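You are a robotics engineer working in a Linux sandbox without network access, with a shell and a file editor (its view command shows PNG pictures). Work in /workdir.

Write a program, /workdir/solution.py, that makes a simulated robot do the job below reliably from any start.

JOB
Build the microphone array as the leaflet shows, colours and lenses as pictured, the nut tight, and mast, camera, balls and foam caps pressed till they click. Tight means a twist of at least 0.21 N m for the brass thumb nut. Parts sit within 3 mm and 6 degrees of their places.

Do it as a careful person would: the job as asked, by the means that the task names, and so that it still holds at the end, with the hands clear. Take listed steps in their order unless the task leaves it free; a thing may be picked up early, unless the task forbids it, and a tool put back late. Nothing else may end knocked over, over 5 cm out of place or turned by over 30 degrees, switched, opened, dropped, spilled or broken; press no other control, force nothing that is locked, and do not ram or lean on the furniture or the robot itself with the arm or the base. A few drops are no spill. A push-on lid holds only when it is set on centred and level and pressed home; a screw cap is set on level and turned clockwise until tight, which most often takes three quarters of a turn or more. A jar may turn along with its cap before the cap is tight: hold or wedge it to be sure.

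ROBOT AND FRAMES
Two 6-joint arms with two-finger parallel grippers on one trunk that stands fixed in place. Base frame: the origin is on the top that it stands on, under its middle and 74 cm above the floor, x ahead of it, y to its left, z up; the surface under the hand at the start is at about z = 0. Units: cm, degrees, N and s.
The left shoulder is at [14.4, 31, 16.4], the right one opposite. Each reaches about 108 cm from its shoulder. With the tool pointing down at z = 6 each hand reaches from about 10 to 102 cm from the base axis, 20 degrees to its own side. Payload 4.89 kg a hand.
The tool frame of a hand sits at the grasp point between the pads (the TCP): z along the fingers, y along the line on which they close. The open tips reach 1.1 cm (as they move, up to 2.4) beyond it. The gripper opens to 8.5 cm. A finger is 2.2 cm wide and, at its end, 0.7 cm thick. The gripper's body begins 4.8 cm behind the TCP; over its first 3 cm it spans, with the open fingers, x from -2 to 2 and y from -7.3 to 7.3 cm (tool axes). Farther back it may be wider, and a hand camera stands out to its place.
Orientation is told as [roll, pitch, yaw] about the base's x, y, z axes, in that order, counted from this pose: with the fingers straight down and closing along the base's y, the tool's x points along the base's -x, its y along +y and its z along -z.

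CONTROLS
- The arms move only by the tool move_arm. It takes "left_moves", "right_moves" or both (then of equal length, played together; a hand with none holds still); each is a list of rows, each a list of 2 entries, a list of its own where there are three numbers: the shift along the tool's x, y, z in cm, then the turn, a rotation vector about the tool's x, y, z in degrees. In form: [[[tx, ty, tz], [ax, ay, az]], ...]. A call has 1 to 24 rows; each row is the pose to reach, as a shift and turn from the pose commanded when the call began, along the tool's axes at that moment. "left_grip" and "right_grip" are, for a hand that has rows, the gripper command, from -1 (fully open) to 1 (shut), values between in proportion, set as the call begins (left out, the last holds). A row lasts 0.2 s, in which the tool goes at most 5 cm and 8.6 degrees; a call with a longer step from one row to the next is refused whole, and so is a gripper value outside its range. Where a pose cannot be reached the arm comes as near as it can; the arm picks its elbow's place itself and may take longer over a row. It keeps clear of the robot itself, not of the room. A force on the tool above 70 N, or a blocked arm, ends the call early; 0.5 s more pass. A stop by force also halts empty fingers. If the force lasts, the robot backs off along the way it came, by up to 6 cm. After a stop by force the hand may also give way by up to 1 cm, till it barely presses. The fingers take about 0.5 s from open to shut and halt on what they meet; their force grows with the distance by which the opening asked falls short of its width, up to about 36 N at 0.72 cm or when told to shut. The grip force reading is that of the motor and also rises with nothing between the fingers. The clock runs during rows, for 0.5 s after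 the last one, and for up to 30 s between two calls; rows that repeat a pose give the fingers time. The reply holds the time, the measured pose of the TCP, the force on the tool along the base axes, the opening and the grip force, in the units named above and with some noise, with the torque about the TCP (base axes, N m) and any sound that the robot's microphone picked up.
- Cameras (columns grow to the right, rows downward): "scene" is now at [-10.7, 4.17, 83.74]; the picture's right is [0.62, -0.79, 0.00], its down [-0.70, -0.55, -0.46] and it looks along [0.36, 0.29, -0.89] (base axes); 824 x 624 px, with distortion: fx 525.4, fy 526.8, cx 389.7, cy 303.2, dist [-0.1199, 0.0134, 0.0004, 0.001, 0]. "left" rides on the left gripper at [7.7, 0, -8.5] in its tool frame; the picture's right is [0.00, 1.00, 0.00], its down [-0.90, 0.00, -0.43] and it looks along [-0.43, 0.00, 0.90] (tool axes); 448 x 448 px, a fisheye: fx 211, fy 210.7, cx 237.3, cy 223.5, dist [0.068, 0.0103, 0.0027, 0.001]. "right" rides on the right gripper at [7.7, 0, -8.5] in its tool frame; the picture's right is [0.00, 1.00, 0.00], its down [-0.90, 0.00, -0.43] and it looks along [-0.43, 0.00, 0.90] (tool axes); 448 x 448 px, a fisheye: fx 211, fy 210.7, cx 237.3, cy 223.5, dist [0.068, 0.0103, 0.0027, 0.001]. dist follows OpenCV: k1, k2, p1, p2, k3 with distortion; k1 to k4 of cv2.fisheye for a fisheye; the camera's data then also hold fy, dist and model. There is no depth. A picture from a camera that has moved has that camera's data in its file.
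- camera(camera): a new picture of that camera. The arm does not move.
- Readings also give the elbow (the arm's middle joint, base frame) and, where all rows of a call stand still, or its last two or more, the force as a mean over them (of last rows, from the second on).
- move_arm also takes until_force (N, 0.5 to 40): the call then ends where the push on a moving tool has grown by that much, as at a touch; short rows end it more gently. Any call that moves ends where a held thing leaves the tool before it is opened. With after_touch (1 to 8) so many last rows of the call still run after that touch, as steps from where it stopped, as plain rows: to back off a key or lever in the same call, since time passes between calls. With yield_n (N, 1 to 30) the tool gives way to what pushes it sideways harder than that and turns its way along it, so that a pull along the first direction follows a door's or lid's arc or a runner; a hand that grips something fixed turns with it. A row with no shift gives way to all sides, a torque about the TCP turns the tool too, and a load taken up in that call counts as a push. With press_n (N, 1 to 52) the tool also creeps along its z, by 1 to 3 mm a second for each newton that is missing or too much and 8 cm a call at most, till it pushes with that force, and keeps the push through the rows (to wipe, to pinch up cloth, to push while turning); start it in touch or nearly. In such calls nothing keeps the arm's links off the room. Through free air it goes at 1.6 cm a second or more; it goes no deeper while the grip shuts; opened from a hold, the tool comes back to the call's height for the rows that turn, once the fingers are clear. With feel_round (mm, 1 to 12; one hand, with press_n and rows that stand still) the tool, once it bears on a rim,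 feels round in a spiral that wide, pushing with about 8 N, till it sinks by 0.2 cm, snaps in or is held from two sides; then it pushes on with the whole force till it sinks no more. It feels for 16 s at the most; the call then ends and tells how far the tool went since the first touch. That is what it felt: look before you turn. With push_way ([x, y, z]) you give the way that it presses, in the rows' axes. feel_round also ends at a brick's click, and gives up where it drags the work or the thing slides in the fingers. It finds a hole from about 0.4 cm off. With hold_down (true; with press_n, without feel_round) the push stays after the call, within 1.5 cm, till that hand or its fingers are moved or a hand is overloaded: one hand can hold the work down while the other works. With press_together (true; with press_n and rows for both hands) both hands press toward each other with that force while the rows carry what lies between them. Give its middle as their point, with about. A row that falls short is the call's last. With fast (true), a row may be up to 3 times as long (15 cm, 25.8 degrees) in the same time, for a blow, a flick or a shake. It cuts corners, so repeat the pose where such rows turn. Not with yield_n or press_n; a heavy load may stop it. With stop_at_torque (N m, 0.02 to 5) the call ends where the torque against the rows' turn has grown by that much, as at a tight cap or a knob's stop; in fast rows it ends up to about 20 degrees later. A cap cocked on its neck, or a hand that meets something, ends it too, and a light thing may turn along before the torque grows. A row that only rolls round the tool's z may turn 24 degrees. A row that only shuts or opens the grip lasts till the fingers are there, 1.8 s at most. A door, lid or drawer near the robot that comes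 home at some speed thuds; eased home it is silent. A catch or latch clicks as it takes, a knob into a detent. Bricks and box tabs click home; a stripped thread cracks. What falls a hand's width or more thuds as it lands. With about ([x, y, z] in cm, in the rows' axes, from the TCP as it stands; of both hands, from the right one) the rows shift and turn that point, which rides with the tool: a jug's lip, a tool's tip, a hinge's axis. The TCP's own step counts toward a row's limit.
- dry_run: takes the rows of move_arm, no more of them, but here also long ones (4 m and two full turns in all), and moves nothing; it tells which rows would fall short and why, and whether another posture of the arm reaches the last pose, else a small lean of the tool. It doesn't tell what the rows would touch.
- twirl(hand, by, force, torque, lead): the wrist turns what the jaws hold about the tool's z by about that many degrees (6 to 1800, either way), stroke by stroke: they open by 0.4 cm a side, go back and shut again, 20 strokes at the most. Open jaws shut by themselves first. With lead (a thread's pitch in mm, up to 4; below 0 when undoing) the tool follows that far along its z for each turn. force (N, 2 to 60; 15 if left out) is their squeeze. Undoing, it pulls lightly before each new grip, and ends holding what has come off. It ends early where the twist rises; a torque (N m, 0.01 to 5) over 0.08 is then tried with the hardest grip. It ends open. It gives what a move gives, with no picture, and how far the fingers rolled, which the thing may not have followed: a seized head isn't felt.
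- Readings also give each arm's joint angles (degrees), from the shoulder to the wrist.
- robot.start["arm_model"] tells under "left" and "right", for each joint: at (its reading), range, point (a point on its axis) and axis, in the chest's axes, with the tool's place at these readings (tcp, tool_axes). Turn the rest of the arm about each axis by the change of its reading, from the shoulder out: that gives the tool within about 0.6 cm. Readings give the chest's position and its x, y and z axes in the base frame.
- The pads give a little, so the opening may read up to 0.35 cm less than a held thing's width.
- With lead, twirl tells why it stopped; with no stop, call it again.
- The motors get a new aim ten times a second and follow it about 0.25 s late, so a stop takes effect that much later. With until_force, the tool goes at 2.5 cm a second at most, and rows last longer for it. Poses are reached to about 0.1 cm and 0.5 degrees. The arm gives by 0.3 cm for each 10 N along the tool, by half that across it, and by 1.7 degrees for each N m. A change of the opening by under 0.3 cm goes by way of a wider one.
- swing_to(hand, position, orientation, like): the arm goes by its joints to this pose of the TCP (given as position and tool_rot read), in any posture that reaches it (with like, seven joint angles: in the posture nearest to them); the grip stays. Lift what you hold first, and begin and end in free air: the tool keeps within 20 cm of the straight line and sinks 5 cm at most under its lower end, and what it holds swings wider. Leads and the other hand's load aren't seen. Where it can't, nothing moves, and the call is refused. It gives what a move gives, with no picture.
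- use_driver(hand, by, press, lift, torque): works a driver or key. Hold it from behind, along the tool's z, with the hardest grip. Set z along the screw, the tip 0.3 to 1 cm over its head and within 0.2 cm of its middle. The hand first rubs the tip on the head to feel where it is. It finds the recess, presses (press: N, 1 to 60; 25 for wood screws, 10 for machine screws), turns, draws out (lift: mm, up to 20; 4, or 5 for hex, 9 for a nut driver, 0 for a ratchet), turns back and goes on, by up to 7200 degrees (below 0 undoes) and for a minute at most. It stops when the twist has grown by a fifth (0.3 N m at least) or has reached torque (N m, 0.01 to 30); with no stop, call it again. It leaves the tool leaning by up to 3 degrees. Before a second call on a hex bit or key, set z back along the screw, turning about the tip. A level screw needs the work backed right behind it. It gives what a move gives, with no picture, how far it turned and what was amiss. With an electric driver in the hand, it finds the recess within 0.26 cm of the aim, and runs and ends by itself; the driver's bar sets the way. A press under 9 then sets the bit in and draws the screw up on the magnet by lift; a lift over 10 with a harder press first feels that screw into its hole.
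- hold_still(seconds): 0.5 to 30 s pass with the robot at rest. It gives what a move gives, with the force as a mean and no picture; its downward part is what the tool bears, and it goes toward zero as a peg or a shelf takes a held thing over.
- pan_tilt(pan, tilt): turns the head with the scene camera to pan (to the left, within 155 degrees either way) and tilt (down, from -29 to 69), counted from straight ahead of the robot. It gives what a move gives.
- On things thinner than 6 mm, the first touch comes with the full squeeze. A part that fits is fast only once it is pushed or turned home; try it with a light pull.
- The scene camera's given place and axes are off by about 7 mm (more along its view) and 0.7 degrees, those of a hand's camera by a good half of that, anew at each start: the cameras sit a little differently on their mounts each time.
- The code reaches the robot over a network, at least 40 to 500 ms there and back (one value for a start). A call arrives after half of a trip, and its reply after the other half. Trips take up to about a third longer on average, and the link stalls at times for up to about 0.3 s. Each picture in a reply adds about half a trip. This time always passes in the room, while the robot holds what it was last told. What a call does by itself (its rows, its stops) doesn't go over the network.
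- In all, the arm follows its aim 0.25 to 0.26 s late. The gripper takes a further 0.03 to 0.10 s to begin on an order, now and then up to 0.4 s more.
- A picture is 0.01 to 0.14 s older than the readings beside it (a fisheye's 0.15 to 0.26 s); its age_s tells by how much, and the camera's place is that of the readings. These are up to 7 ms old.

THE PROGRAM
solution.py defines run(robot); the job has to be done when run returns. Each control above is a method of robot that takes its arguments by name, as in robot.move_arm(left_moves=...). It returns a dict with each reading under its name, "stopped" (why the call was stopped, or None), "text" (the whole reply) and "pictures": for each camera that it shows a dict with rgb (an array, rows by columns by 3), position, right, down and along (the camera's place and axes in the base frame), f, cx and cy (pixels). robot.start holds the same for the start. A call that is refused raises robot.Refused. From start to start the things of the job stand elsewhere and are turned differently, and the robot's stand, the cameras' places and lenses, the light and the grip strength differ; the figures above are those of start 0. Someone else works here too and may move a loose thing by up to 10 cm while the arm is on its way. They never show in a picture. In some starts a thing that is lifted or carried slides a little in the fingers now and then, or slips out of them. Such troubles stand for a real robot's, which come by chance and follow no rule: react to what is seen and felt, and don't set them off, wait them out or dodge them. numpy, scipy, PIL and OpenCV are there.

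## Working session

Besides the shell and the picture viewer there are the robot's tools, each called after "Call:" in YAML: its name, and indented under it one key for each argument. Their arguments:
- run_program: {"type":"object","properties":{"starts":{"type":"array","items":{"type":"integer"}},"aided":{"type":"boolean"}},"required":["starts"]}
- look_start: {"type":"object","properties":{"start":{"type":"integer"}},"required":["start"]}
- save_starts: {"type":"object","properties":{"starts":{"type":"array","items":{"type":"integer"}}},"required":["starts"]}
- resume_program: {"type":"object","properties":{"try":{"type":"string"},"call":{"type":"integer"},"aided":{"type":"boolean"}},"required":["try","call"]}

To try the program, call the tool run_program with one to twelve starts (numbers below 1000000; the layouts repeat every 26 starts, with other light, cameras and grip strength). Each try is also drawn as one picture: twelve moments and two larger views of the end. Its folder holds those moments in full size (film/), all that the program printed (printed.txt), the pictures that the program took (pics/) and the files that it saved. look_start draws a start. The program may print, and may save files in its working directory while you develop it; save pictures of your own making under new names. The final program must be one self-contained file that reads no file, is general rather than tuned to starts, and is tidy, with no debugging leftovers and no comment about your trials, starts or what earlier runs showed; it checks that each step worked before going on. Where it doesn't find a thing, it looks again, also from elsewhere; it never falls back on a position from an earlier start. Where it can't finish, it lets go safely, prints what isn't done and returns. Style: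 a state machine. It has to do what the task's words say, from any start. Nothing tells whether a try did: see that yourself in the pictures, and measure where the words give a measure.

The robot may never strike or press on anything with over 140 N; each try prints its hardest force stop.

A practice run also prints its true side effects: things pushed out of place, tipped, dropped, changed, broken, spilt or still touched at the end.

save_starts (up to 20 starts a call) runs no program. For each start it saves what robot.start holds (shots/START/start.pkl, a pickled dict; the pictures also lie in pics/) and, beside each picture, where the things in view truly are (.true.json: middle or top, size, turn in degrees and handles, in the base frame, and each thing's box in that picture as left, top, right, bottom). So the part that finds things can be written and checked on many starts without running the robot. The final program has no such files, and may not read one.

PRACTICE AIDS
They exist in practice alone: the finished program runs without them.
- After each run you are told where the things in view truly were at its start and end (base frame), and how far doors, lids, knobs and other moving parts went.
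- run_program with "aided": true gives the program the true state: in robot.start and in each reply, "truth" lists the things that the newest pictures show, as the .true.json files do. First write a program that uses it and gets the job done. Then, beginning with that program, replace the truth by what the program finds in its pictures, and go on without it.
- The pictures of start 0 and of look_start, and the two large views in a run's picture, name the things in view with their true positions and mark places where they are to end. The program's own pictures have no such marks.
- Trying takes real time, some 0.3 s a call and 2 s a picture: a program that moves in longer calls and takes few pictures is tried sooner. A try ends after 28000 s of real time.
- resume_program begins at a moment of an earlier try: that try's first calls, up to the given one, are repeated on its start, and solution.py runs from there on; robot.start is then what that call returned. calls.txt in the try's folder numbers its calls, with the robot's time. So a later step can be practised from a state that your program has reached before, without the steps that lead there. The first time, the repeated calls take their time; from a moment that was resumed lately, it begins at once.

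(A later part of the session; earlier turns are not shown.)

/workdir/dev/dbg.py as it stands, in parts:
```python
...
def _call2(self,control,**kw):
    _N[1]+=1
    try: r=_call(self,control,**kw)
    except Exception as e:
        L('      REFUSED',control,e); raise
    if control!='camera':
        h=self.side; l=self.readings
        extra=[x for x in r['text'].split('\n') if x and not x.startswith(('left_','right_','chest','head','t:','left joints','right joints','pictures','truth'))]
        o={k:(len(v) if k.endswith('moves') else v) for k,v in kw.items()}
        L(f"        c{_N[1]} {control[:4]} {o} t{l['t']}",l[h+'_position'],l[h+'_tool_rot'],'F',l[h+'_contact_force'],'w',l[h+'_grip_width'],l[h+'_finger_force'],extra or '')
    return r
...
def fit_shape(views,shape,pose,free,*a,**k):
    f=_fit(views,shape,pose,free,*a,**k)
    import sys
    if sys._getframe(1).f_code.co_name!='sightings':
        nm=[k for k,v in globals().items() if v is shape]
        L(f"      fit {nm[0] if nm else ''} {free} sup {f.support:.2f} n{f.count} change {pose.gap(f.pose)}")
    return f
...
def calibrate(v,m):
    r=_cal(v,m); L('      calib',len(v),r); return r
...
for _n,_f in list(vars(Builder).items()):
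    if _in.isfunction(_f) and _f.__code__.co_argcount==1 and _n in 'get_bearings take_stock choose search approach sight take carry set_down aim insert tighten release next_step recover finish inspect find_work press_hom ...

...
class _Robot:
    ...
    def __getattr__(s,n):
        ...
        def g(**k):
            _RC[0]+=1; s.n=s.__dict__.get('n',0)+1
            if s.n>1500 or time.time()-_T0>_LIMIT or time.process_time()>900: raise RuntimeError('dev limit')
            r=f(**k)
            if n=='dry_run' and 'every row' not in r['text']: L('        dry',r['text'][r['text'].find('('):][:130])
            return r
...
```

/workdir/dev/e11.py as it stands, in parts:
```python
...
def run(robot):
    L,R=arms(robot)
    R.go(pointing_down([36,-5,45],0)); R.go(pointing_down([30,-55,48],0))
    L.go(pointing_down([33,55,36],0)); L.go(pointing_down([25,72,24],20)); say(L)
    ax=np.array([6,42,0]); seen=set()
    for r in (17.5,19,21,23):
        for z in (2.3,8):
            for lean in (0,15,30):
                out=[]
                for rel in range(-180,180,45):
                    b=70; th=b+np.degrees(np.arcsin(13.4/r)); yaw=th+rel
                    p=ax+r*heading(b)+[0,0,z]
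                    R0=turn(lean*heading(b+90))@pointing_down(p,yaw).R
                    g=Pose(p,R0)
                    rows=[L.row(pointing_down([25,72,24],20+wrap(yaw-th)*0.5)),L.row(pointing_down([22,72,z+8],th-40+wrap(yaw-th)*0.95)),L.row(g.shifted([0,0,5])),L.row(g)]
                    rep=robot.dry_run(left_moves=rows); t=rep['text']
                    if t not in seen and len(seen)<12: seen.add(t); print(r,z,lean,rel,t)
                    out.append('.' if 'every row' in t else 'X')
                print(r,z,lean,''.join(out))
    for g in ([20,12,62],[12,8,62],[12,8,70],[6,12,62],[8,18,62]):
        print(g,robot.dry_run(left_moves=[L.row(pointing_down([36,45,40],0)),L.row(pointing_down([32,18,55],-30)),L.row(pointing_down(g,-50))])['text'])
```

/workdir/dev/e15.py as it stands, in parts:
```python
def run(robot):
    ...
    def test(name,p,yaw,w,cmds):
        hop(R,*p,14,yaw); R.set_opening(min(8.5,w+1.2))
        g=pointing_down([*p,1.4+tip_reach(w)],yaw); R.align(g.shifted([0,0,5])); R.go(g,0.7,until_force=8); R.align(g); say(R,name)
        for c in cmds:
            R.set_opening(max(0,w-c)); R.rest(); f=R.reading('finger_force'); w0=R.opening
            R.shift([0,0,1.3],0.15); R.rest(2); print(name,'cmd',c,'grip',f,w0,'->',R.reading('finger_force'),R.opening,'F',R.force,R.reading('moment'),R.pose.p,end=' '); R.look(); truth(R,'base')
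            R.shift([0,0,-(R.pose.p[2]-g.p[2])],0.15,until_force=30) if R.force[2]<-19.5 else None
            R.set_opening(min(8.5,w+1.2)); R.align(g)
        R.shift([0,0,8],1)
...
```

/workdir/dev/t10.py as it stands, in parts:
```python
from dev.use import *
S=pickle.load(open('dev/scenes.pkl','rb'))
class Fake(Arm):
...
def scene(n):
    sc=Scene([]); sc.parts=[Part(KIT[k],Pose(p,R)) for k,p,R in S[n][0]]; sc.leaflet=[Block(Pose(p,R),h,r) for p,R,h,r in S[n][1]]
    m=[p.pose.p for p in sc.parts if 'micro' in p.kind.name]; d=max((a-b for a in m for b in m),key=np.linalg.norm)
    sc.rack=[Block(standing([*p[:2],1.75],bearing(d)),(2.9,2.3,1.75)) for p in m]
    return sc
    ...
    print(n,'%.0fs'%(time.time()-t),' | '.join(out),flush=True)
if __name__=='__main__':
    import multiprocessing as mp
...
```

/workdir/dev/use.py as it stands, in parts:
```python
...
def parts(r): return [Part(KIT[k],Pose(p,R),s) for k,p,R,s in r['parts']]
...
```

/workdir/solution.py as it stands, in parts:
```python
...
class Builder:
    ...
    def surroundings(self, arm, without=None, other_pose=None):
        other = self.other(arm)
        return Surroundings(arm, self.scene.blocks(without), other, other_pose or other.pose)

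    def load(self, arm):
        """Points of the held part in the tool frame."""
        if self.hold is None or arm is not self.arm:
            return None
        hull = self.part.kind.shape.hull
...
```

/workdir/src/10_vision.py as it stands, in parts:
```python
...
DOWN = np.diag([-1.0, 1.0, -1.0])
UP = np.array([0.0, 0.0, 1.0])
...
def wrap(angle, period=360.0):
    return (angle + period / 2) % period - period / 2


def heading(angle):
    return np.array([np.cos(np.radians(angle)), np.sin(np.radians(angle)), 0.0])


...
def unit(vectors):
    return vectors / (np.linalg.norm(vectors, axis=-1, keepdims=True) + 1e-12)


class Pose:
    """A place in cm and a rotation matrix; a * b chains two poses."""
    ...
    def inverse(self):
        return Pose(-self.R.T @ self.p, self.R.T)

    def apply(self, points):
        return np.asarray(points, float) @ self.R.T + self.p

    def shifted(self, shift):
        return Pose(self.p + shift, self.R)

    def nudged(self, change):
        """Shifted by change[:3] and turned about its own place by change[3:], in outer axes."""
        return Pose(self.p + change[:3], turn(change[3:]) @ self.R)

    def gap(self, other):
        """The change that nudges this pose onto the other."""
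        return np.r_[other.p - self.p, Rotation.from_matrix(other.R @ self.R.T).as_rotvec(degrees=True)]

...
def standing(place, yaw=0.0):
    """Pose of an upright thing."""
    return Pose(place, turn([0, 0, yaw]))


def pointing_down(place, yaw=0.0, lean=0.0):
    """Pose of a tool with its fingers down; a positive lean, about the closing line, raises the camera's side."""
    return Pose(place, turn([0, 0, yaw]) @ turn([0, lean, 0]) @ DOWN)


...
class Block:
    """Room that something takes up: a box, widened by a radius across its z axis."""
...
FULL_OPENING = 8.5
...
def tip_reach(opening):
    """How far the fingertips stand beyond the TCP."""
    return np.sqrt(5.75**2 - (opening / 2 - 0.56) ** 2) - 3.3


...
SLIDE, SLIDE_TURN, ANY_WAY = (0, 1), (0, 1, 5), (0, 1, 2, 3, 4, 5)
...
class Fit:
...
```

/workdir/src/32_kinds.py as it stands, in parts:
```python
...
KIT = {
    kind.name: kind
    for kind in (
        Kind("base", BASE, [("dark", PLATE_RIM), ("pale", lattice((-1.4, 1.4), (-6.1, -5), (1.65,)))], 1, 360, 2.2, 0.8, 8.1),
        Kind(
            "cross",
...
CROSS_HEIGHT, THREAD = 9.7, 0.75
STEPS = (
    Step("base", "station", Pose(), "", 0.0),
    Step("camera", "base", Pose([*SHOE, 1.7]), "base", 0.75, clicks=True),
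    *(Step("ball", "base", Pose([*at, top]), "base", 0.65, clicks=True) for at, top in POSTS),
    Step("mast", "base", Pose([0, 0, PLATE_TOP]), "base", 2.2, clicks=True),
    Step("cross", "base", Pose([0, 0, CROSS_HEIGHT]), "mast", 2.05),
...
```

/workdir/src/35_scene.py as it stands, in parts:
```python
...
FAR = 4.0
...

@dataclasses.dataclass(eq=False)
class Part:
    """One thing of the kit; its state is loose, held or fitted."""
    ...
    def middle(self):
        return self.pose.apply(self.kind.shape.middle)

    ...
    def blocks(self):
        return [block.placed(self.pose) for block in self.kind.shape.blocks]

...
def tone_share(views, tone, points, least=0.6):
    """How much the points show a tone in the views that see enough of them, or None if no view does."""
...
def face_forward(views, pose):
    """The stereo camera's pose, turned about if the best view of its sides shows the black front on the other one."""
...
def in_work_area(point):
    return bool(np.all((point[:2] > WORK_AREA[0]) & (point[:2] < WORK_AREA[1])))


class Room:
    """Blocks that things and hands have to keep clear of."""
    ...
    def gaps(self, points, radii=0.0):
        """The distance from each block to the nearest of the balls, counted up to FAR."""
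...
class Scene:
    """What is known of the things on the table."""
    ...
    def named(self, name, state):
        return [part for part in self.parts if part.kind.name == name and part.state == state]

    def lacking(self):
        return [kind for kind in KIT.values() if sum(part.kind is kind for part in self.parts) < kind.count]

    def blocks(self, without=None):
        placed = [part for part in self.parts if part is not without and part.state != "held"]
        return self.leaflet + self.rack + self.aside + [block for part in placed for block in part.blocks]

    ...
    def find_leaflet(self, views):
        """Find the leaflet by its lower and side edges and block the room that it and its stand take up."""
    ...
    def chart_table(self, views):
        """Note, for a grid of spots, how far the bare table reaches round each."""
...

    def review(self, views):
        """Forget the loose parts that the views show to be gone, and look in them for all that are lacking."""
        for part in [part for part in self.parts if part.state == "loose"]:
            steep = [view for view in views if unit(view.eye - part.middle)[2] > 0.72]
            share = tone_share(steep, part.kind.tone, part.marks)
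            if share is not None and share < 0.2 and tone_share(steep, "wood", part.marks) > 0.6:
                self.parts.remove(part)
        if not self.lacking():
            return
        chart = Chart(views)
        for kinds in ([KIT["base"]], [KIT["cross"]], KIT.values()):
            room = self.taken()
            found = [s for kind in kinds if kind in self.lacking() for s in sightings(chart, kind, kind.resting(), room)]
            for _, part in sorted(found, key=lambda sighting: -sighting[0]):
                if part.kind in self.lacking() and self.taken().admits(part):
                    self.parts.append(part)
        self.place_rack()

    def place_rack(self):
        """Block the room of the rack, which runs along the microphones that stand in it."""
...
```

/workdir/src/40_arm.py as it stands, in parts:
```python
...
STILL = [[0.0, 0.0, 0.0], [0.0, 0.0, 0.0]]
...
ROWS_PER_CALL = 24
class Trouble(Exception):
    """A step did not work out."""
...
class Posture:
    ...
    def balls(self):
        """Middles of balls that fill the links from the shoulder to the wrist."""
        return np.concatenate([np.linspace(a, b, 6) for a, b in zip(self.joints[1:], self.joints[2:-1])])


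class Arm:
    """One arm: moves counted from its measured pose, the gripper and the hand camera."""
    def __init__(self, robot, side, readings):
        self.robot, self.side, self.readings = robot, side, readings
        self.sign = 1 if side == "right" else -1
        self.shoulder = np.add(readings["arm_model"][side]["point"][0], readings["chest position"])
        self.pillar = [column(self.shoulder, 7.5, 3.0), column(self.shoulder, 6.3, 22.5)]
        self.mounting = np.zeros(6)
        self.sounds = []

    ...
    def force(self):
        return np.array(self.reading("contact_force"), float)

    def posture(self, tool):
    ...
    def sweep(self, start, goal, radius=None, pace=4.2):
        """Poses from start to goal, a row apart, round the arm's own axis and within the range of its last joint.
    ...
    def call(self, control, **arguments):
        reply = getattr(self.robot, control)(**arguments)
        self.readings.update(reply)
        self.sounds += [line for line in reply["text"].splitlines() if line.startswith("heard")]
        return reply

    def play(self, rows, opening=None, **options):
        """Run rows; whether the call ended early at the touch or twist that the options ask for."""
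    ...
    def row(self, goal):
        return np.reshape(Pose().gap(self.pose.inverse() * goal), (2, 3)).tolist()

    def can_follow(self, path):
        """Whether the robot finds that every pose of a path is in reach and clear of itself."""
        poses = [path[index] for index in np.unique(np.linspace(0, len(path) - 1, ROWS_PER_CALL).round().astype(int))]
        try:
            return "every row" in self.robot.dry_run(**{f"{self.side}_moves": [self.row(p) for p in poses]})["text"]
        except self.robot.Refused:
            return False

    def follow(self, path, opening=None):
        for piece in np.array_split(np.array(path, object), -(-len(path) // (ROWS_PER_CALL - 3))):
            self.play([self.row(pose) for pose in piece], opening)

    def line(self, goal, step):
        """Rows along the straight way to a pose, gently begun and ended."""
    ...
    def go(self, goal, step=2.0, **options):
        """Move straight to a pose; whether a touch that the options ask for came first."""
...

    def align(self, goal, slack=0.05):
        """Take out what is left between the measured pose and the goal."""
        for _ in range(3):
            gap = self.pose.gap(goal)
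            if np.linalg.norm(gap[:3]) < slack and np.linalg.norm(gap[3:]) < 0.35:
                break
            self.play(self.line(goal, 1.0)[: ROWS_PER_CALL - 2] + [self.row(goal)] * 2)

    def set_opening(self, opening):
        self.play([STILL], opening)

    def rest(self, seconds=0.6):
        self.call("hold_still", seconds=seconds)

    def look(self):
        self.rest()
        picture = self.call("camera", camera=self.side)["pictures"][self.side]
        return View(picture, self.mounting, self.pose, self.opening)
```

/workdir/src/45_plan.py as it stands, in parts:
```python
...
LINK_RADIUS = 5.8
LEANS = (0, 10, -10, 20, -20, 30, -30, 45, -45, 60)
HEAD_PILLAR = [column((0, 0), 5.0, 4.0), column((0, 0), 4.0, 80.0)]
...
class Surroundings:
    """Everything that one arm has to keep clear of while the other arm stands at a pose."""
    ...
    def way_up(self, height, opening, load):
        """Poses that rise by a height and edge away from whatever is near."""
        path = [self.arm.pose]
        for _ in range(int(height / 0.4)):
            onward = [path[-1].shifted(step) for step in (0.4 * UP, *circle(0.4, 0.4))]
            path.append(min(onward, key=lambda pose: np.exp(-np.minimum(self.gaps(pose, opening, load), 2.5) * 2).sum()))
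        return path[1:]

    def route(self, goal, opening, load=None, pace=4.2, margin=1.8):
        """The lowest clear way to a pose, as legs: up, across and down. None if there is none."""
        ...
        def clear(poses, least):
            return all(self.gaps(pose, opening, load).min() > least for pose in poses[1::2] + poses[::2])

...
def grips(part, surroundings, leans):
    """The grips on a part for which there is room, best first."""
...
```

```bash
cd /workdir && python3 - <<'EOF'
from dev.ed import sub
sub('40_arm.py','''        poses = [path[index] for index in np.unique(np.linspace(0, len(path) - 1, ROWS_PER_CALL).round().astype(int))]
        try:
            return "every row" in self.robot.dry_run(**{f"{self.side}_moves": [self.row(p) for p in poses]})["text"]
''','''        rows, twist = [], np.zeros(3)
        for index in np.unique(np.linspace(0, len(path) - 1, ROWS_PER_CALL).round().astype(int)):
            shift, short = np.array(self.row(path[index]))
            twist = min((short, short - 360 * unit(short)), key=lambda way: np.linalg.norm(way - twist))
            rows.append([shift.tolist(), twist.tolist()])
        try:
            return "every row" in self.robot.dry_run(**{f"{self.side}_moves": rows})["text"]
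''')
sub('40_arm.py','''    def align(self, goal, slack=0.05):''','''    def align(self, goal, slack=0.06):''')
sub('40_arm.py','np.linalg.norm(gap[3:]) < 0.35','np.linalg.norm(gap[3:]) < 0.8')
sub('40_arm.py','''            self.play(self.line(goal, 1.0)[: ROWS_PER_CALL - 2] + [self.row(goal)] * 2)
''','''            self.go(goal, 1.0)
''')
sub('40_arm.py','''    def set_opening(''','''    def press(self, force, **options):
        """Push straight down with a force, whichever way the tool leans."""
        self.play([STILL] * 6, press_n=force, push_way=(-self.pose.R[2]).tolist(), **options)

    def set_opening(''')
sub('35_scene.py','''    def review(self, views):''','''    def fence_off(self, spot):
        """Block the room of whatever stands to the right of the bare table round a spot."""
        spots, bare = self.free_table
        covered = spots[(bare == 0) & (np.abs(spots[:, 0] - spot[0]) < 3) & (spots[:, 1] < spot[1]), 1]
        edge = covered.max(initial=spot[1] - 30) + 1
        self.aside = [Block(Pose([x + 25, edge - 40, 0]), (25, 40, top)) for x, top in ((15, 7), (42, 28))]

    def review(self, views):''')
EOF
cat > src/50_build.py <<'EOF'
# ---------------------------------------------------------------- the job

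OVERHEAD = 36.0
PARKS = {
    "left": (pointing_down((-2, 86, 48), 130), pointing_down((12, 8, 64), -55)),
    "right": (pointing_down((30, -55, 48), 0),),
}
OVERVIEWS = {"left": ((34, 62, 20), (32, 42, 170)), "right": ((46, -8, 0), (46, -12, 170))}
SURVEYS = {
    "left": ((32, 62, 20), (32, 79, 0), (28, 74, 160), (22, 76, 90), (12, 78, 60), (20, 76, -40)),
    "right": ((48, 6, 0), (34, 0, 0), (22, 4, 30), (32, 18, 0), (22, 20, 100), (20, 26, 160), (31, 34, 0), (28, 38, -80)),
}
CALIBRATION = ((4, 0, 24, 0), (-2, 0, 14, -90), (-4, 2, 16, 110), (4, 3, 12, 20))
MOST_TROUBLES, MOST_GRIPS, MOST_SEARCHES, MOST_STATES = 8, 7, 4, 700
TIGHT, TWIST_ASKED = 0.21, 0.3


class Builder:
    """The state machine: each state is a method that does one thing and returns the next state."""

    def __init__(self, robot):
        readings = dict(robot.start)
        self.robot = robot
        self.left, self.right = Arm(robot, "left", readings), Arm(robot, "right", readings)
        self.scene = Scene(self.left.pillar + self.right.pillar + HEAD_PILLAR)
        self.steps, self.arm, self.station = list(STEPS), self.right, None
        self.part = self.grip = self.hold = self.seat = None
        self.relay = False
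        self.begin_step()

    def begin_step(self):
        self.troubles = self.searches = self.gripped = 0
        self.failed, self.lost_at = [], None

    def run(self):
        state = self.get_bearings
        for _ in range(MOST_STATES):
            try:
                state = state()
            except (Trouble, self.robot.Refused) as trouble:
                print(f"{state.__name__}: {trouble}")
                self.troubles += 1
                state = self.recover if self.troubles < MOST_TROUBLES else None
            if state is None:
                break
        self.finish()

    # ------------------------------------------------------------ getting about

    @property
    def step(self):
        return self.steps[0]

    def other(self, arm):
        return self.left if arm is self.right else self.right

    def surroundings(self, arm, without=None, other_pose=None):
        other = self.other(arm)
        return Surroundings(arm, self.scene.blocks(without), other, other_pose or other.pose)

    def load(self, arm):
        """Points of the held part in the tool frame."""
        if self.hold is None or arm is not self.arm:
            return None
        hull = self.part.kind.shape.hull
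        return self.hold.apply(hull[:: 1 + len(hull) // 250])

    def travel(self, arm, goal, opening=None, onward=None):
        """Go to a pose by a clear way, if there is one and the pose onward can be reached from there."""
        heavy = self.hold is not None and self.part.kind.name == "base"
        widest = max(arm.opening, opening or 0)
        legs = self.surroundings(arm).route(goal, widest, self.load(arm), 1.6 if heavy else 4.2)
        if legs is None or not arm.can_follow([pose for leg in legs for pose in leg], onward):
            return False
        for leg in legs:
            arm.follow(leg, opening)
        return True

    def park(self, arm, goal):
        """Move an arm out of the other's way, over the front of the robot if the way there is long."""
        if np.linalg.norm(arm.pose.p - goal.p) < 2 or self.travel(arm, goal):
            return
        for side in (0, -20, 20):
            between = pointing_down(arm.shoulder + 38 * heading(side + 25 * arm.sign) + 28 * UP, 25 * arm.sign)
            if self.travel(arm, between) and self.travel(arm, goal):
                return
        raise Trouble(f"the {arm.side} arm finds no way to stand aside")

    def park_for(self, arm):
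        """Where the other arm waits while this one works; the base lies close under the left shoulder."""
        parks = PARKS[self.other(arm).side]
        return parks[0] if self.scene.named("base", "fitted") else parks[-1]

    def take_over(self, arm):
        other = self.other(arm)
        if other is self.arm or np.linalg.norm(arm.pose.p - PARKS[arm.side][0].p) < 2:
            self.park(other, self.park_for(arm))
        else:
            self.park(arm, PARKS[arm.side][0] if np.linalg.norm(other.pose.p - self.park_for(arm).p) > 2 else arm.pose)
            self.park(other, self.park_for(arm))
        self.arm = arm

    def view_from(self, arm, place, yaw):
        """Take a picture from a place, or from near it if there is no room; a list of one view or none."""
        for rise, swing in itertools.product((0, 6, 12), (0, 45, -45, 90, -90, 180)):
            goal = pointing_down(np.add(place, rise * UP), yaw + swing)
            if self.surroundings(arm).gaps(goal, FULL_OPENING).min() > 2.5 and self.travel(arm, goal, FULL_OPENING):
                return [arm.look()]
        return []

    def survey(self, arm):
        self.take_over(arm)
        return [view for x, y, yaw in SURVEYS[arm.side] for view in self.view_from(arm, (x, y, 22), yaw)]

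    def free_spots(self, reach, arms):
        """Spots with bare table round them that the arms reach with ease."""
        spots, bare = self.scene.free_table
        roomy = [(spot, room) for spot, room in zip(spots, bare) if room > reach and in_work_area(spot)]
        return [
            (spot, room)
            for spot, room in roomy
            if all(28 < arm.posture(pointing_down(spot + z * UP)).stretch < 72 for arm in arms for z in (3, 16))
        ]

    # ------------------------------------------------------------ looking round

    def get_bearings(self):
        """From above everything, find the leaflet and a free spot to build on."""
        views, arms = [], (self.left, self.right)
        self.scene.leaflet = [Block(Pose([52, 40, 14]), (22, 35, 14))]
        for arm in arms:
            arm.rise(max(0, OVERHEAD - arm.pose.p[2]))
        for arm in reversed(arms):
            for x, y, yaw in OVERVIEWS[arm.side]:
                views += self.view_from(arm, (x - 2 * self.troubles, y, OVERHEAD), yaw + 25 * self.troubles)
            self.park(self.right, PARKS["right"][0])
        self.arm = self.left
        if not views or not self.scene.find_leaflet(views):
            raise Trouble("the leaflet was not seen")
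        self.scene.chart_table(views)
        spots = self.free_spots(12.5, arms)
        if not spots:
            raise Trouble("no room to build was seen")
        self.scene.fence_off(max(spots, key=lambda spot: spot[1])[0])
        room = Room(self.scene.blocks())

        def merit(spot):
            elbow_room = min(room.gaps(a.posture(pointing_down(spot[0] + 3 * UP)).balls(), LINK_RADIUS).min() for a in arms)
            return 0.5 * min(spot[1], 17) + elbow_room - 0.2 * spot[0][0]

        self.station = standing(max(spots, key=merit)[0], -90)
        return self.take_stock

    def take_stock(self):
        """Measure how each hand camera sits, then find all parts."""
        views = []
        for arm in (self.left, self.right):
            seen = self.survey(arm) if arm is self.left else []
            self.take_over(arm)
            close = []
            for x, y, z, yaw in CALIBRATION:
                close += self.view_from(arm, self.station.p + [x, y, z], yaw + 30 * self.troubles)
            mounting, misfit = calibrate(close, arm.mounting) if len(close) > 2 else (None, np.inf)
            if misfit > 0.06:
                raise Trouble(f"the {arm.side} camera could not be calibrated")
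            arm.mounting = mounting
            for view in seen:
                view.remount(mounting)
            views += seen + close + (self.survey(arm) if arm is self.right else [])
        high = [view for view in views if view.eye[2] > 28]
        self.scene.find_leaflet(high)
        self.scene.review(high)
        self.scene.chart_table(high)
        self.begin_step()
        return self.choose

    def search(self):
        """Look for the part that is due: round the place where it was last known, then everywhere."""
        self.searches += 1
        if self.searches > MOST_SEARCHES:
            print(f"search: no {self.step.name} can be found or reached")
            return None
        if self.lost_at is not None and self.searches < 3:
            arm = self.arm
            spread = (7, 16)[self.searches - 1]
            views = []
            for yaw in np.array([0, 120, -120]) + arm.posture(arm.pose).swivel + 60 * (self.searches - 1):
                views += self.view_from(arm, [*(self.lost_at + (8 - spread) * heading(yaw))[:2], 20], yaw)
        else:
            views = self.survey(self.arm) + self.survey(self.other(self.arm))
        if views:
            self.scene.review(views)
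        return self.search if KIT[self.step.name] in self.scene.lacking() and self.searches < 2 else self.choose

    # ------------------------------------------------------------ taking a part

    def seats(self, relay):
        """The poses in which the part may be put down: on its seat, or on free table for a new grip."""
        kind = KIT[self.step.name]
        if relay:
            room = Room(self.scene.blocks(self.part))
            reach = kind.shape.hull[:, :2].max() * 1.42
            spots = [spot for spot, _ in self.free_spots(reach + 1.5, [self.arm])]
            spots = [spot for spot in spots if room.gaps(spot[None] + UP, reach + 3.5).min() > FAR - 1]
            spots.sort(key=lambda spot: np.linalg.norm(spot - self.station.p) + 0.3 * spot[0])
            return [standing(spot, yaw) for spot in spots[:12:4] for yaw in range(0, 360, 30)]
        seat = self.frame() * self.step.seat
        return [seat * standing((0, 0, 0), yaw) for yaw in np.arange(0, 360, {0: 15, 90: 90}.get(kind.period, 360))]

    def frame(self):
        return self.station if self.step.frame == "station" else self.scene.named(self.step.frame, "fitted")[0].pose

    def placings(self, hold, width, relay):
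        surroundings = self.surroundings(self.arm, self.part)
        most_lean = 1.5 if self.step.name == "nut" and not relay else 62
        opening = min(FULL_OPENING, width + 1.0)
        return placings(self.seats(relay), hold, opening, surroundings, None if relay else self.station.p, most_lean)

    def choose(self):
        """Choose the part and the arm for the step that is due."""
        if not self.steps:
            return None
        if self.gripped >= MOST_GRIPS:
            print(f"choose: the {self.step.name} has been taken too often")
            return None
        options = []
        for leans in (LEANS[:1], LEANS):
            for part, arm in itertools.product(self.scene.named(self.step.name, "loose"), (self.left, self.right)):
                found = grips(part, self.surroundings(arm, part, self.park_for(arm)), leans)
                wrong_side = arm is not (self.left if part.middle[1] > self.left.shoulder[1] + 6 else self.right)
                penalty = 1.5 * wrong_side + 4 * self.failed.count((part, arm))
                options += [(grip.cost + penalty, part, arm) for grip in found[:1]]
            if options and min(option[0] for option in options) < 1.0:
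                break
        if not options:
            return self.search
        _, self.part, arm = min(options, key=lambda option: option[0])
        self.take_over(arm)
        return self.approach

    def hover(self, grip):
        """The pose over a grip at which the fingertips are well above the part."""
        tips = grip.tool.apply([0, 0, tip_reach(grip.opening)])[2]
        return grip.tool.shifted(max(self.part.top + 2.6 - tips, 6.5 if self.part.kind.shape.reach > 15 else 0) * UP)

    def approach(self):
        """Go over the part with the best grip that also lets it be put in place."""
        arm, part = self.arm, self.part
        surroundings = self.surroundings(arm, part)
        found = grips(part, surroundings, LEANS[:1])
        if not found or found[0].cost > 0.8 or self.troubles:
            found = grips(part, surroundings, LEANS)
        found = [grip for grip in found[:90]]
        reachable = functools.cache(lambda grip: arm.can_follow(arm.sweep(arm.pose, arm.pose)[:1] + self.high_way(grip), grip.tool))
        for self.relay in (False, True):
            for grip in found:
                if reachable(grip) and self.placings(grip.tool.inverse() * part.pose, grip.width, self.relay):
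                    if self.travel(arm, self.hover(grip), grip.opening, grip.tool):
                        self.grip = grip
                        return self.sight
        self.failed.append((part, arm))
        raise Trouble(f"there is no way to take the {part.kind.name}")

    def sight(self):
        """Look at the part from close by and correct the grip; plan anew if things have moved."""
        arm, part, kind = self.arm, self.part, self.part.kind
        view, known = arm.look(), set(self.scene.parts)
        free = kind.free if part.pose.tilt < 25 else SLIDE_TURN
        fit = fit_shape([view], kind.shape, part.pose, free, 0.5, 6 if len(free) > 2 else 0)
        if fit.support < 0.5 or (tone_share([view], kind.tone, Part(kind, fit.pose).marks, 0.3) or 0) < 0.5:
            self.lose(part.middle)
            raise Trouble(f"the {kind.name} is not where it was")
        change = fit.pose * part.pose.inverse()
        part.pose = fit.pose
        self.scene.review([view])
        self.grip.tool = change * self.grip.tool
        if set(self.scene.parts) != known or self.surroundings(arm, part).gaps(self.grip.tool, self.grip.opening).min() < 0:
            raise Trouble(f"things near the {kind.name} have moved")
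        return self.take

    def lose(self, place):
        """Forget the part in hand or in view; it is to be looked for round a place."""
        self.scene.parts.remove(self.part)
        self.hold, self.lost_at, self.searches = None, place, 0

    def take(self):
        """Come down, close the fingers and measure how the part sits in them."""
        arm, part, grip, kind = self.arm, self.part, self.grip, self.part.kind
        self.gripped += 1
        arm.align(self.hover(grip), 0.2)
        met = arm.go(grip.tool, 0.5, until_force=6)
        if not met:
            arm.align(grip.tool, 0.15)
            arm.set_opening(0)
        if met or not -0.6 < arm.opening - grip.width < 0.35:
            arm.set_opening(grip.opening)
            self.lose(part.middle)
            raise Trouble(f"the fingers did not get hold of the {kind.name}")
        view, level = arm.look(), standing(grip.tool.p, grip.tool.yaw)
        squeezed = (level.inverse() * arm.pose).p[1] * level.R[:, 1]
        part.pose = part.pose.nudged(np.r_[squeezed, wrap(arm.pose.yaw - level.yaw) * UP])
        if kind.name == "camera" and part.pose.tilt < 25:
            part.pose = face_forward([view], part.pose)
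        fit = fit_shape([view], kind.shape, part.pose, (0,), 0.25, basis=level.R)
        self.hold = arm.pose.inverse() * (fit.pose if fit.support > 0.4 else part.pose)
        part.state = "held"
        return self.lift

    # ------------------------------------------------------------ putting it in place

    def over(self, seat, height):
        return (seat * self.hold.inverse()).shifted(height * UP)

    def lift(self):
        arm, name = self.arm, self.step.name
        if name == "base":
            arm.rise(1.2, 0.3)
            arm.follow(self.surroundings(arm).way_up(4.0, arm.opening, self.load(arm)))
        else:
            arm.rise(4.0 if "microphone" in name else 2.0, 0.8)
        return self.carry

    def carry(self):
        """Bring the part over its seat, above all that is built so far, or else over free table."""
        arm, step = self.arm, self.step
        built = max((part.top for part in self.scene.parts if part.state == "fitted"), default=0)
        for self.relay in (self.relay, True):
            for _, seat in self.placings(self.hold, self.grip.width, self.relay)[:8]:
                height = 2.2 if self.relay else max(step.entry + 2.0, built + 0.8 - seat.p[2])
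                if self.travel(arm, self.over(seat, height), onward=self.over(seat, 0)):
                    self.seat = seat
                    return self.set_down if self.relay or step.name == "base" else self.aim
        raise Trouble(f"there is no way to bring the {step.name}")

    def set_down(self):
        """Stand the part on the table and let go of it."""
        arm, part = self.arm, self.part
        self.lower()
        part.pose = standing([*(arm.pose * self.hold).p[:2], 0], (arm.pose * self.hold).yaw)
        self.let_go()
        fit = fit_shape([arm.look()], part.kind.shape, part.pose, part.kind.free, 0.6, 4 if part.kind.period else 0)
        if fit.support < 0.45:
            self.lose(part.middle)
            raise Trouble(f"the {part.kind.name} does not stand where it was put")
        part.pose = fit.pose
        return self.choose if self.relay else self.next_step

    def lower(self):
        """Go straight down until the table bears the held part."""
        arm = self.arm
        height = (arm.pose * self.hold).apply(self.part.kind.shape.hull)[:, 2].min()
        if self.part.kind.name != "base":
            arm.go(arm.pose.shifted(-(height + 0.5) * UP), 0.2, until_force=3)
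            return
        arm.rise(-height, 0.3)
        for _ in range(8):
            arm.rest()
            if arm.force[2] > -2:
                break
            arm.rise(min(-0.15, 0.03 * arm.force[2]), 0.15)

    def let_go(self):
        arm, part = self.arm, self.part
        if arm.force[2] > 3:
            arm.rise(0.03 * (arm.force[2] - 2), 0.2)
        arm.set_opening(min(FULL_OPENING, self.grip.width + 1.0))
        self.hold, part.state = None, "loose"
        tips = arm.pose.apply([0, 0, tip_reach(arm.opening)])[2]
        arm.rise(max(part.top + 2.2 - tips, 3.0), 1.0)

    def screens(self, without):
        shown = [(part.kind.shape, part.pose) for part in self.scene.parts if part.state == "fitted" and part is not without]
        return shown + ([(self.part.kind.shape, self.arm.pose * self.hold)] if self.hold else [])

    def aim(self):
        """Measure where the seat is now."""
        arm, step = self.arm, self.step
        view, guide = arm.look(), self.scene.named(step.guide, "fitted")[0]
        free = SLIDE if step.guide == "mast" else SLIDE_TURN
        fit = fit_shape([view], guide.kind.shape, guide.pose, free, 0.4, 0 if free is SLIDE else 3, self.screens(guide))
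        if fit.support < 0.4:
            raise Trouble(f"the {step.guide} is not where it was")
        change = fit.pose * guide.pose.inverse()
        for part in self.scene.parts:
            if part.state == "fitted":
                part.pose = change * part.pose
        self.seat = change * self.seat
        return self.insert

    def height(self):
        return (self.arm.pose * self.hold).p[2] - self.seat.p[2]

    def seated(self):
        return any("snap" in sound for sound in self.arm.sounds) if self.step.clicks else abs(self.height()) < 0.25

    def insert(self):
        """Push the part straight down onto its seat; feel round for the way in if it catches on a rim."""
        arm, step = self.arm, self.step
        arm.sounds.clear()
        if not arm.go(self.over(self.seat, step.entry + 0.5), 0.5, until_force=4):
            arm.align(self.over(self.seat, step.entry + 0.5))
            arm.go(self.over(self.seat, -0.5), 0.15, until_force=4 if step.name == "nut" else 7)
        if not self.seated() and 0.2 < self.height() < step.entry + 0.3:
            arm.press(9, feel_round=4)
        if not self.seated() and step.clicks and self.height() < 0.4:
            arm.press(12 if step.frame == "cross" else 20)
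        if not self.seated():
            raise Trouble(f"the {step.name} stopped {self.height():.2f} cm over its seat")
        return self.tighten if step.name == "nut" else self.release

    def tighten(self):
        """Screw the nut down until the twist has risen."""
        arm = self.arm
        axis = arm.pose.p[:2]
        for _ in range(8):
            reply = arm.call("twirl", hand=arm.side, by=720, force=15, lead=1.25, torque=TWIST_ASKED)
            if reply["stopped"]:
                break
            arm.align(pointing_down([*axis, arm.pose.p[2]], arm.pose.yaw), 0.1)
        self.seat = self.seat.shifted(-THREAD * UP)
        return self.release

    def release(self):
        """Let go, draw back and see that the part stays on its seat."""
        part = self.part
        part.pose = self.seat
        self.let_go()
        fit = fit_shape([self.arm.look()], part.kind.shape, part.pose, SLIDE, 0.25, 0, self.screens(part))
        if fit.support < 0.35:
            self.lose(part.middle)
            raise Trouble(f"the {part.kind.name} is not on its seat")
        return self.next_step

    def next_step(self):
        self.part.state = "fitted"
        self.steps.pop(0)
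        self.begin_step()
        return self.choose

    # ------------------------------------------------------------ trouble and the end

    def recover(self):
        """Get clear, then go on from what is still known."""
        arm = self.arm
        if self.hold is not None and arm.opening < self.grip.width - 0.7:
            self.lose(arm.pose.p)
        if self.hold is not None:
            if self.seat is not None and np.linalg.norm(((arm.pose * self.hold).p - self.seat.p)[:2]) < 1.5:
                arm.rise(max(0, self.step.entry + 2.0 - self.height()), 0.4)
            self.relay = True
            return self.carry
        arm.rise(np.clip(14 - arm.pose.p[2], 0, 6), 1.0)
        if not self.scene.parts:
            return self.get_bearings if self.station is None else self.take_stock
        return self.search if self.lost_at is not None and not self.searches else self.choose

    def finish(self):
        """Put down what is still held, take the hands away and tell what is not done."""
        try:
            if self.hold is not None:
                self.lower()
                self.part.pose = self.arm.pose * self.hold
                self.let_go()
            for arm in (self.arm, self.other(self.arm)):
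                self.park(arm, PARKS[arm.side][0])
        except (Trouble, self.robot.Refused) as trouble:
            print(f"finish: {trouble}")
        if self.steps:
            print("Not done:", ", ".join(step.name for step in self.steps))


def run(robot):
    Builder(robot).run()
EOF
python3 - <<'EOF'
from dev.ed import sub
sub('50_build.py','''        other = self.other(arm)
        if other is self.arm or np.linalg.norm(arm.pose.p - PARKS[arm.side][0].p) < 2:
            self.park(other, self.park_for(arm))
        else:
            self.park(arm, PARKS[arm.side][0] if np.linalg.norm(other.pose.p - self.park_for(arm).p) > 2 else arm.pose)
            self.park(other, self.park_for(arm))
''','''        """Make an arm the working one, with the other out of its way."""
        if arm is self.arm and np.linalg.norm(self.other(arm).pose.p - self.park_for(arm).p) > 2:
            self.park(arm, PARKS[arm.side][0])
        self.park(self.other(arm), self.park_for(arm))
''')
sub('50_build.py','''        found = [grip for grip in found[:90]]
        reachable = functools.cache(lambda grip: arm.can_follow(arm.sweep(arm.pose, arm.pose)[:1] + self.high_way(grip), grip.tool))
        for self.relay in (False, True):
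            for grip in found:
                if reachable(grip) and self.placings(grip.tool.inverse() * part.pose, grip.width, self.relay):
                    if self.travel(arm, self.hover(grip), grip.opening, grip.tool):
                        self.grip = grip
                        return self.sight
''','''        reachable = functools.cache(lambda grip: arm.can_reach(grip.tool))
        for self.relay in (False, True):
            for grip in filter(reachable, found[:80]):
                fits = self.placings(grip.tool.inverse() * part.pose, grip.width, self.relay)
                if fits and self.travel(arm, self.hover(grip), grip.opening, grip.tool):
                    self.grip = grip
                    return self.sight
''')
sub('45_plan.py','''@dataclasses.dataclass
class Grip''','''@dataclasses.dataclass(eq=False)
class Grip''')
sub('40_arm.py','''    def can_follow(self, path):
        """Whether the robot finds that every pose of a path is in reach and clear of itself."""
        rows, twist = [], np.zeros(3)
        for index in np.unique(np.linspace(0, len(path) - 1, ROWS_PER_CALL).round().astype(int)):
            shift, short = np.array(self.row(path[index]))
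''','''    def can_follow(self, path, onward=None):
        """Whether the robot finds that every pose of a path, and one beyond it, is in reach and clear of itself."""
        rows, twist = [], np.zeros(3)
        picks = np.unique(np.linspace(0, len(path) - 1, ROWS_PER_CALL - 1).round().astype(int))
        for pose in [path[index] for index in picks] + [onward or path[-1]]:
            shift, short = np.array(self.row(pose))
''')
sub('40_arm.py','''    def follow(self''','''    def can_reach(self, goal):
        """Whether the robot finds that it can come down to a pose from above."""
        first, last = (pose.shifted(max(0, 22 - pose.p[2]) * UP) for pose in (self.pose, goal))
        return any(self.can_follow([first, *self.sweep(first, last, radius)], goal) for radius in (32,))

    def follow(self''')
sub('/workdir/dev/dbg.py',"take carry set_down","take lift carry set_down")
EOF
cat > dev/sim.py <<'EOF'
from dev.use import *
import dev.use as U, io, contextlib
S=pickle.load(open('dev/scenes.pkl','rb'))
class Robot:
    class Refused(Exception): pass
    def __init__(s):
        s.P={'left':pointing_down([39.9,51,33.8]),'right':pointing_down([38.4,6,31.7])}; s.w={'left':8.5,'right':8.5}; s.n=0; s.rows=0; s.log=[]
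        s.start={**s.rep(),'arm_model':{'left':{'point':[[6,42,0]]},'right':{'point':[[6,-42,0]]}},'chest position':[0,0,16.4]}
    def rep(s,text='',stopped=None):
        r={'text':text,'stopped':stopped}; s.n+=1
        for h,P in s.P.items():
            r[h+'_position']=P.p.copy(); r[h+'_tool_rot']=Rotation.from_matrix(P.R@DOWN).as_euler('xyz',degrees=True); r[h+'_grip_width']=s.w[h]; r[h+'_contact_force']=[0,0,0]; r[h+'_moment']=[0,0,0]; r[h+'_finger_force']=30
        return r
    def move_arm(s,**k):
        h='left' if 'left_moves' in k else 'right'; rows=np.array(k[h+'_moves']); s.rows+=len(rows)
        d=np.diff(np.r_[np.zeros((1,2,3)),rows],axis=0); assert len(rows)<=24 and np.linalg.norm(d[:,0],axis=1).max()<5 and np.linalg.norm(d[:,1],axis=1).max()<8.6,d
        s.P[h]=s.P[h]*Pose().nudged(rows[-1].ravel())
        if h+'_grip' in k: s.w[h]=s.b.grip.width if k[h+'_grip']>0.99 else (1-k[h+'_grip'])*4.25
        if 'until_force' in k and s.b.hold is not None and s.b.height()<0:
            s.P[h]=s.P[h].shifted(-s.b.height()*UP); return s.rep('heard: snap','touch')
        return s.rep()
    def dry_run(s,**k): s.n+=1; return {'text':'every row'}
    def hold_still(s,**k): return s.rep()
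    def twirl(s,**k): return s.rep('rose to the torque','rose to the torque')
U.fit_shape=lambda v,sh,pose,*a,**k: Fit(pose,1,100)
U.tone_share=lambda *a,**k:1.0
U.face_forward=lambda v,p:p
U.calibrate=lambda v,m:(m,0.01)
class FV:
    eye=np.array([0,0,30.])
    def remount(s,m): pass
U.Arm.look=lambda s:FV()
def job(n,verbose=False,edit=None):
    r=Robot(); b=r.b=Builder(r); sc=b.scene; t=time.time(); out=[]
    def leaf(v): sc.leaflet=[Block(Pose(p,R),h,rr) for p,R,h,rr in S[n][1]]; return True
    def chart(v): sc.free_table=S[n][2]
    def review(v,*a,**k):
        if not sc.parts:
            sc.parts=[Part(KIT[k],Pose(p,R)) for k,p,R in S[n][0]]; sc.place_rack()
            if edit: edit(sc)
    sc.find_leaflet,sc.chart_table,sc.review=leaf,chart,review
    tk=b.take
    def take():
        lean=round(180-b.grip.tool.tilt)
        if lean or b.relay or b.grip.cost>2.5: out.append('%s%s l%d c%.1f%s'%(b.step.name[:5],b.arm.side[0].upper(),lean,b.grip.cost,' RELAY'*b.relay))
        return tk()
    b.take=take
    sd=b.set_down
    def set_down():
        if b.relay: out.append('set %s'%b.seat.p[:2].round())
        return sd()
    b.set_down=set_down
    f=io.StringIO()
    with contextlib.redirect_stdout(f): b.run()
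    print(n,'%.0fs'%(time.time()-t),r.n,'calls',r.rows,'rows',b.station.p[:2].round(),'edge',round(sc.aside[0].pose.p[1]+40),' | '.join(out),f.getvalue()[:300].replace('\n','; '),flush=True)
if __name__=='__main__':
    import multiprocessing as mp
    mp.Pool(2).map(job,[int(a) for a in sys.argv[1:]] or range(26),1)
EOF
export OMP_NUM_THREADS=1 OPENBLAS_NUM_THREADS=1; timeout 500 python3 -m dev.sim 0 1 6 15
```

```text
1 5s 229 calls 1357 rows [53. -5.] edge -34 set [35. -5.] | set [35. -5.] | set [35. -5.] | set [35. -5.] | set [35. -5.] | set [35. -5.] | set [35. -5.] insert: the camera stopped -0.50 cm over its seat; insert: the camera stopped -0.50 cm over its seat; insert: the camera stopped -0.50 cm over its seat; insert: the camera stopped -0.50 cm over its seat; insert: the camera stopped -0.50 cm over its seat; insert: the camera stopped -0.50 cm over its seat; 
0 6s 229 calls 1351 rows [53. -4.] edge -31 set [35. -4.] | set [35. -4.] | set [35. -4.] | set [35. -4.] | set [35. -4.] | set [35. -4.] | set [35. -4.] insert: the camera stopped -0.50 cm over its seat; insert: the camera stopped -0.50 cm over its seat; insert: the camera stopped -0.50 cm over its seat; insert: the camera stopped -0.50 cm over its seat; insert: the camera stopped -0.50 cm over its seat; insert: the camera stopped -0.50 cm over its seat; 
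6 3s 194 calls 983 rows [ 56. -14.] edge -33 baseR l0 c0.2 RELAY | set [ 54. -10.] | baseR l0 c0.2 RELAY | set [ 54. -10.] | baseR l0 c0.2 RELAY | set [ 54. -10.] | baseR l0 c0.2 RELAY | set [ 54. -10.] | baseR l0 c0.2 RELAY | set [ 54. -10.] | baseR l0 c0.2 RELAY | set [ 54. -10.] | baseR l0 c0.2 RELAY | set [ 54. -10.] choose: the base has been taken too often; Not done: base, camera, ball, ball, ball, mast, cross, nut, mount, mount, mount, mount, red microphone, yellow microphone, green microphone, blue microphone, cap, cap, cap, cap; 
15 6s 209 calls 1038 rows [ 56. -14.] edge -33 baseR l10 c1.0 RELAY | set [ 60. -14.] | baseL l10 c2.5 RELAY | set [ 56. -14.] | baseL l10 c0.9 RELAY | set [ 56. -14.] | baseL l10 c0.9 RELAY | set [ 56. -14.] | baseL l10 c0.9 RELAY | set [ 56. -14.] | baseL l10 c0.9 RELAY | set [ 56. -14.] | baseL l10 c0.9 RELAY | set [ 56. -14.] approach: there is no way to take the base; choose: the base has been taken too often; Not done: base, camera, ball, ball, ball, mast, cross, nut, mount, mount, mount, mount, red microphone, yellow microphone, green microphone, blue microphone, cap, cap, cap, cap; 
```

```bash
cd /workdir && ls && wc -l src/*.py dev/*.py && cat mk.sh rs.sh lg.sh
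```

```text
__pycache__
dev
lg.sh
m.png
m1.png
m2.png
m3.png
m4.png
mk.sh
pics
rs.sh
runs
shots
solution.py
src
start0
summ.py
    11 src/00_head.py
   471 src/10_vision.py
    74 src/20_calib.py
    35 src/30_shapes.py
    97 src/32_kinds.py
   246 src/35_scene.py
   194 src/40_arm.py
   152 src/45_plan.py
   470 src/50_build.py
    36 dev/arm.py
    68 dev/cal0.py
     9 dev/cal1.py
   110 dev/dbg.py
    20 dev/dbg_old.py
    16 dev/e1.py
    26 dev/e10.py
    22 dev/e11.py
    13 dev/e12.py
    10 dev/e13.py
    14 dev/e14.py
    14 dev/e15.py
    19 dev/e16.py
    40 dev/e2.py
    19 dev/e3.py
    27 dev/e4.py
    44 dev/e5.py
    20 dev/e6.py
    27 dev/e7.py
    12 dev/e8.py
    11 dev/e9.py
     3 dev/ed.py
     6 dev/hop.py
    23 dev/layouts.py
    35 dev/lib.py
    10 dev/show.py
    58 dev/sim.py
    24 dev/t1.py
    31 dev/t10.py
     8 dev/t11.py
    12 dev/t12.py
    16 dev/t13.py
    13 dev/t14.py
    12 dev/t2.py
    41 dev/t3.py
    13 dev/t4.py
    28 dev/t5.py
    18 dev/t6.py
    12 dev/t7.py
    13 dev/t8.py
    20 dev/t9.py
    33 dev/trial.py
    53 dev/use.py
  2809 total
#!/bin/bash
cd /workdir; cat src/*.py dev/dbg.py "$@" > solution.py; python3 -m py_compile solution.py
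#!/bin/bash
# rs.sh run call [extra files]: build a program that resumes from the snapshot at that call
cd /workdir; python3 - "$1" "$2" <<'PY'
import sys,glob,pickle,base64,zlib
f=open(glob.glob(f'runs/{sys.argv[1]}*/snaps.pkl')[0],'rb')
while True:
    s=pickle.load(f)
    if s['call']==int(sys.argv[2]): break
open('dev/_res.py','w').write('_RESUME=%r\n'%base64.b64encode(zlib.compress(pickle.dumps(s))))
PY
shift 2; ./mk.sh dev/_res.py "$@"
#!/bin/bash
grep -v "^        c" /workdir/runs/$1*/log.txt | cut -c1-${2:-170} | head -${3:-330}
```

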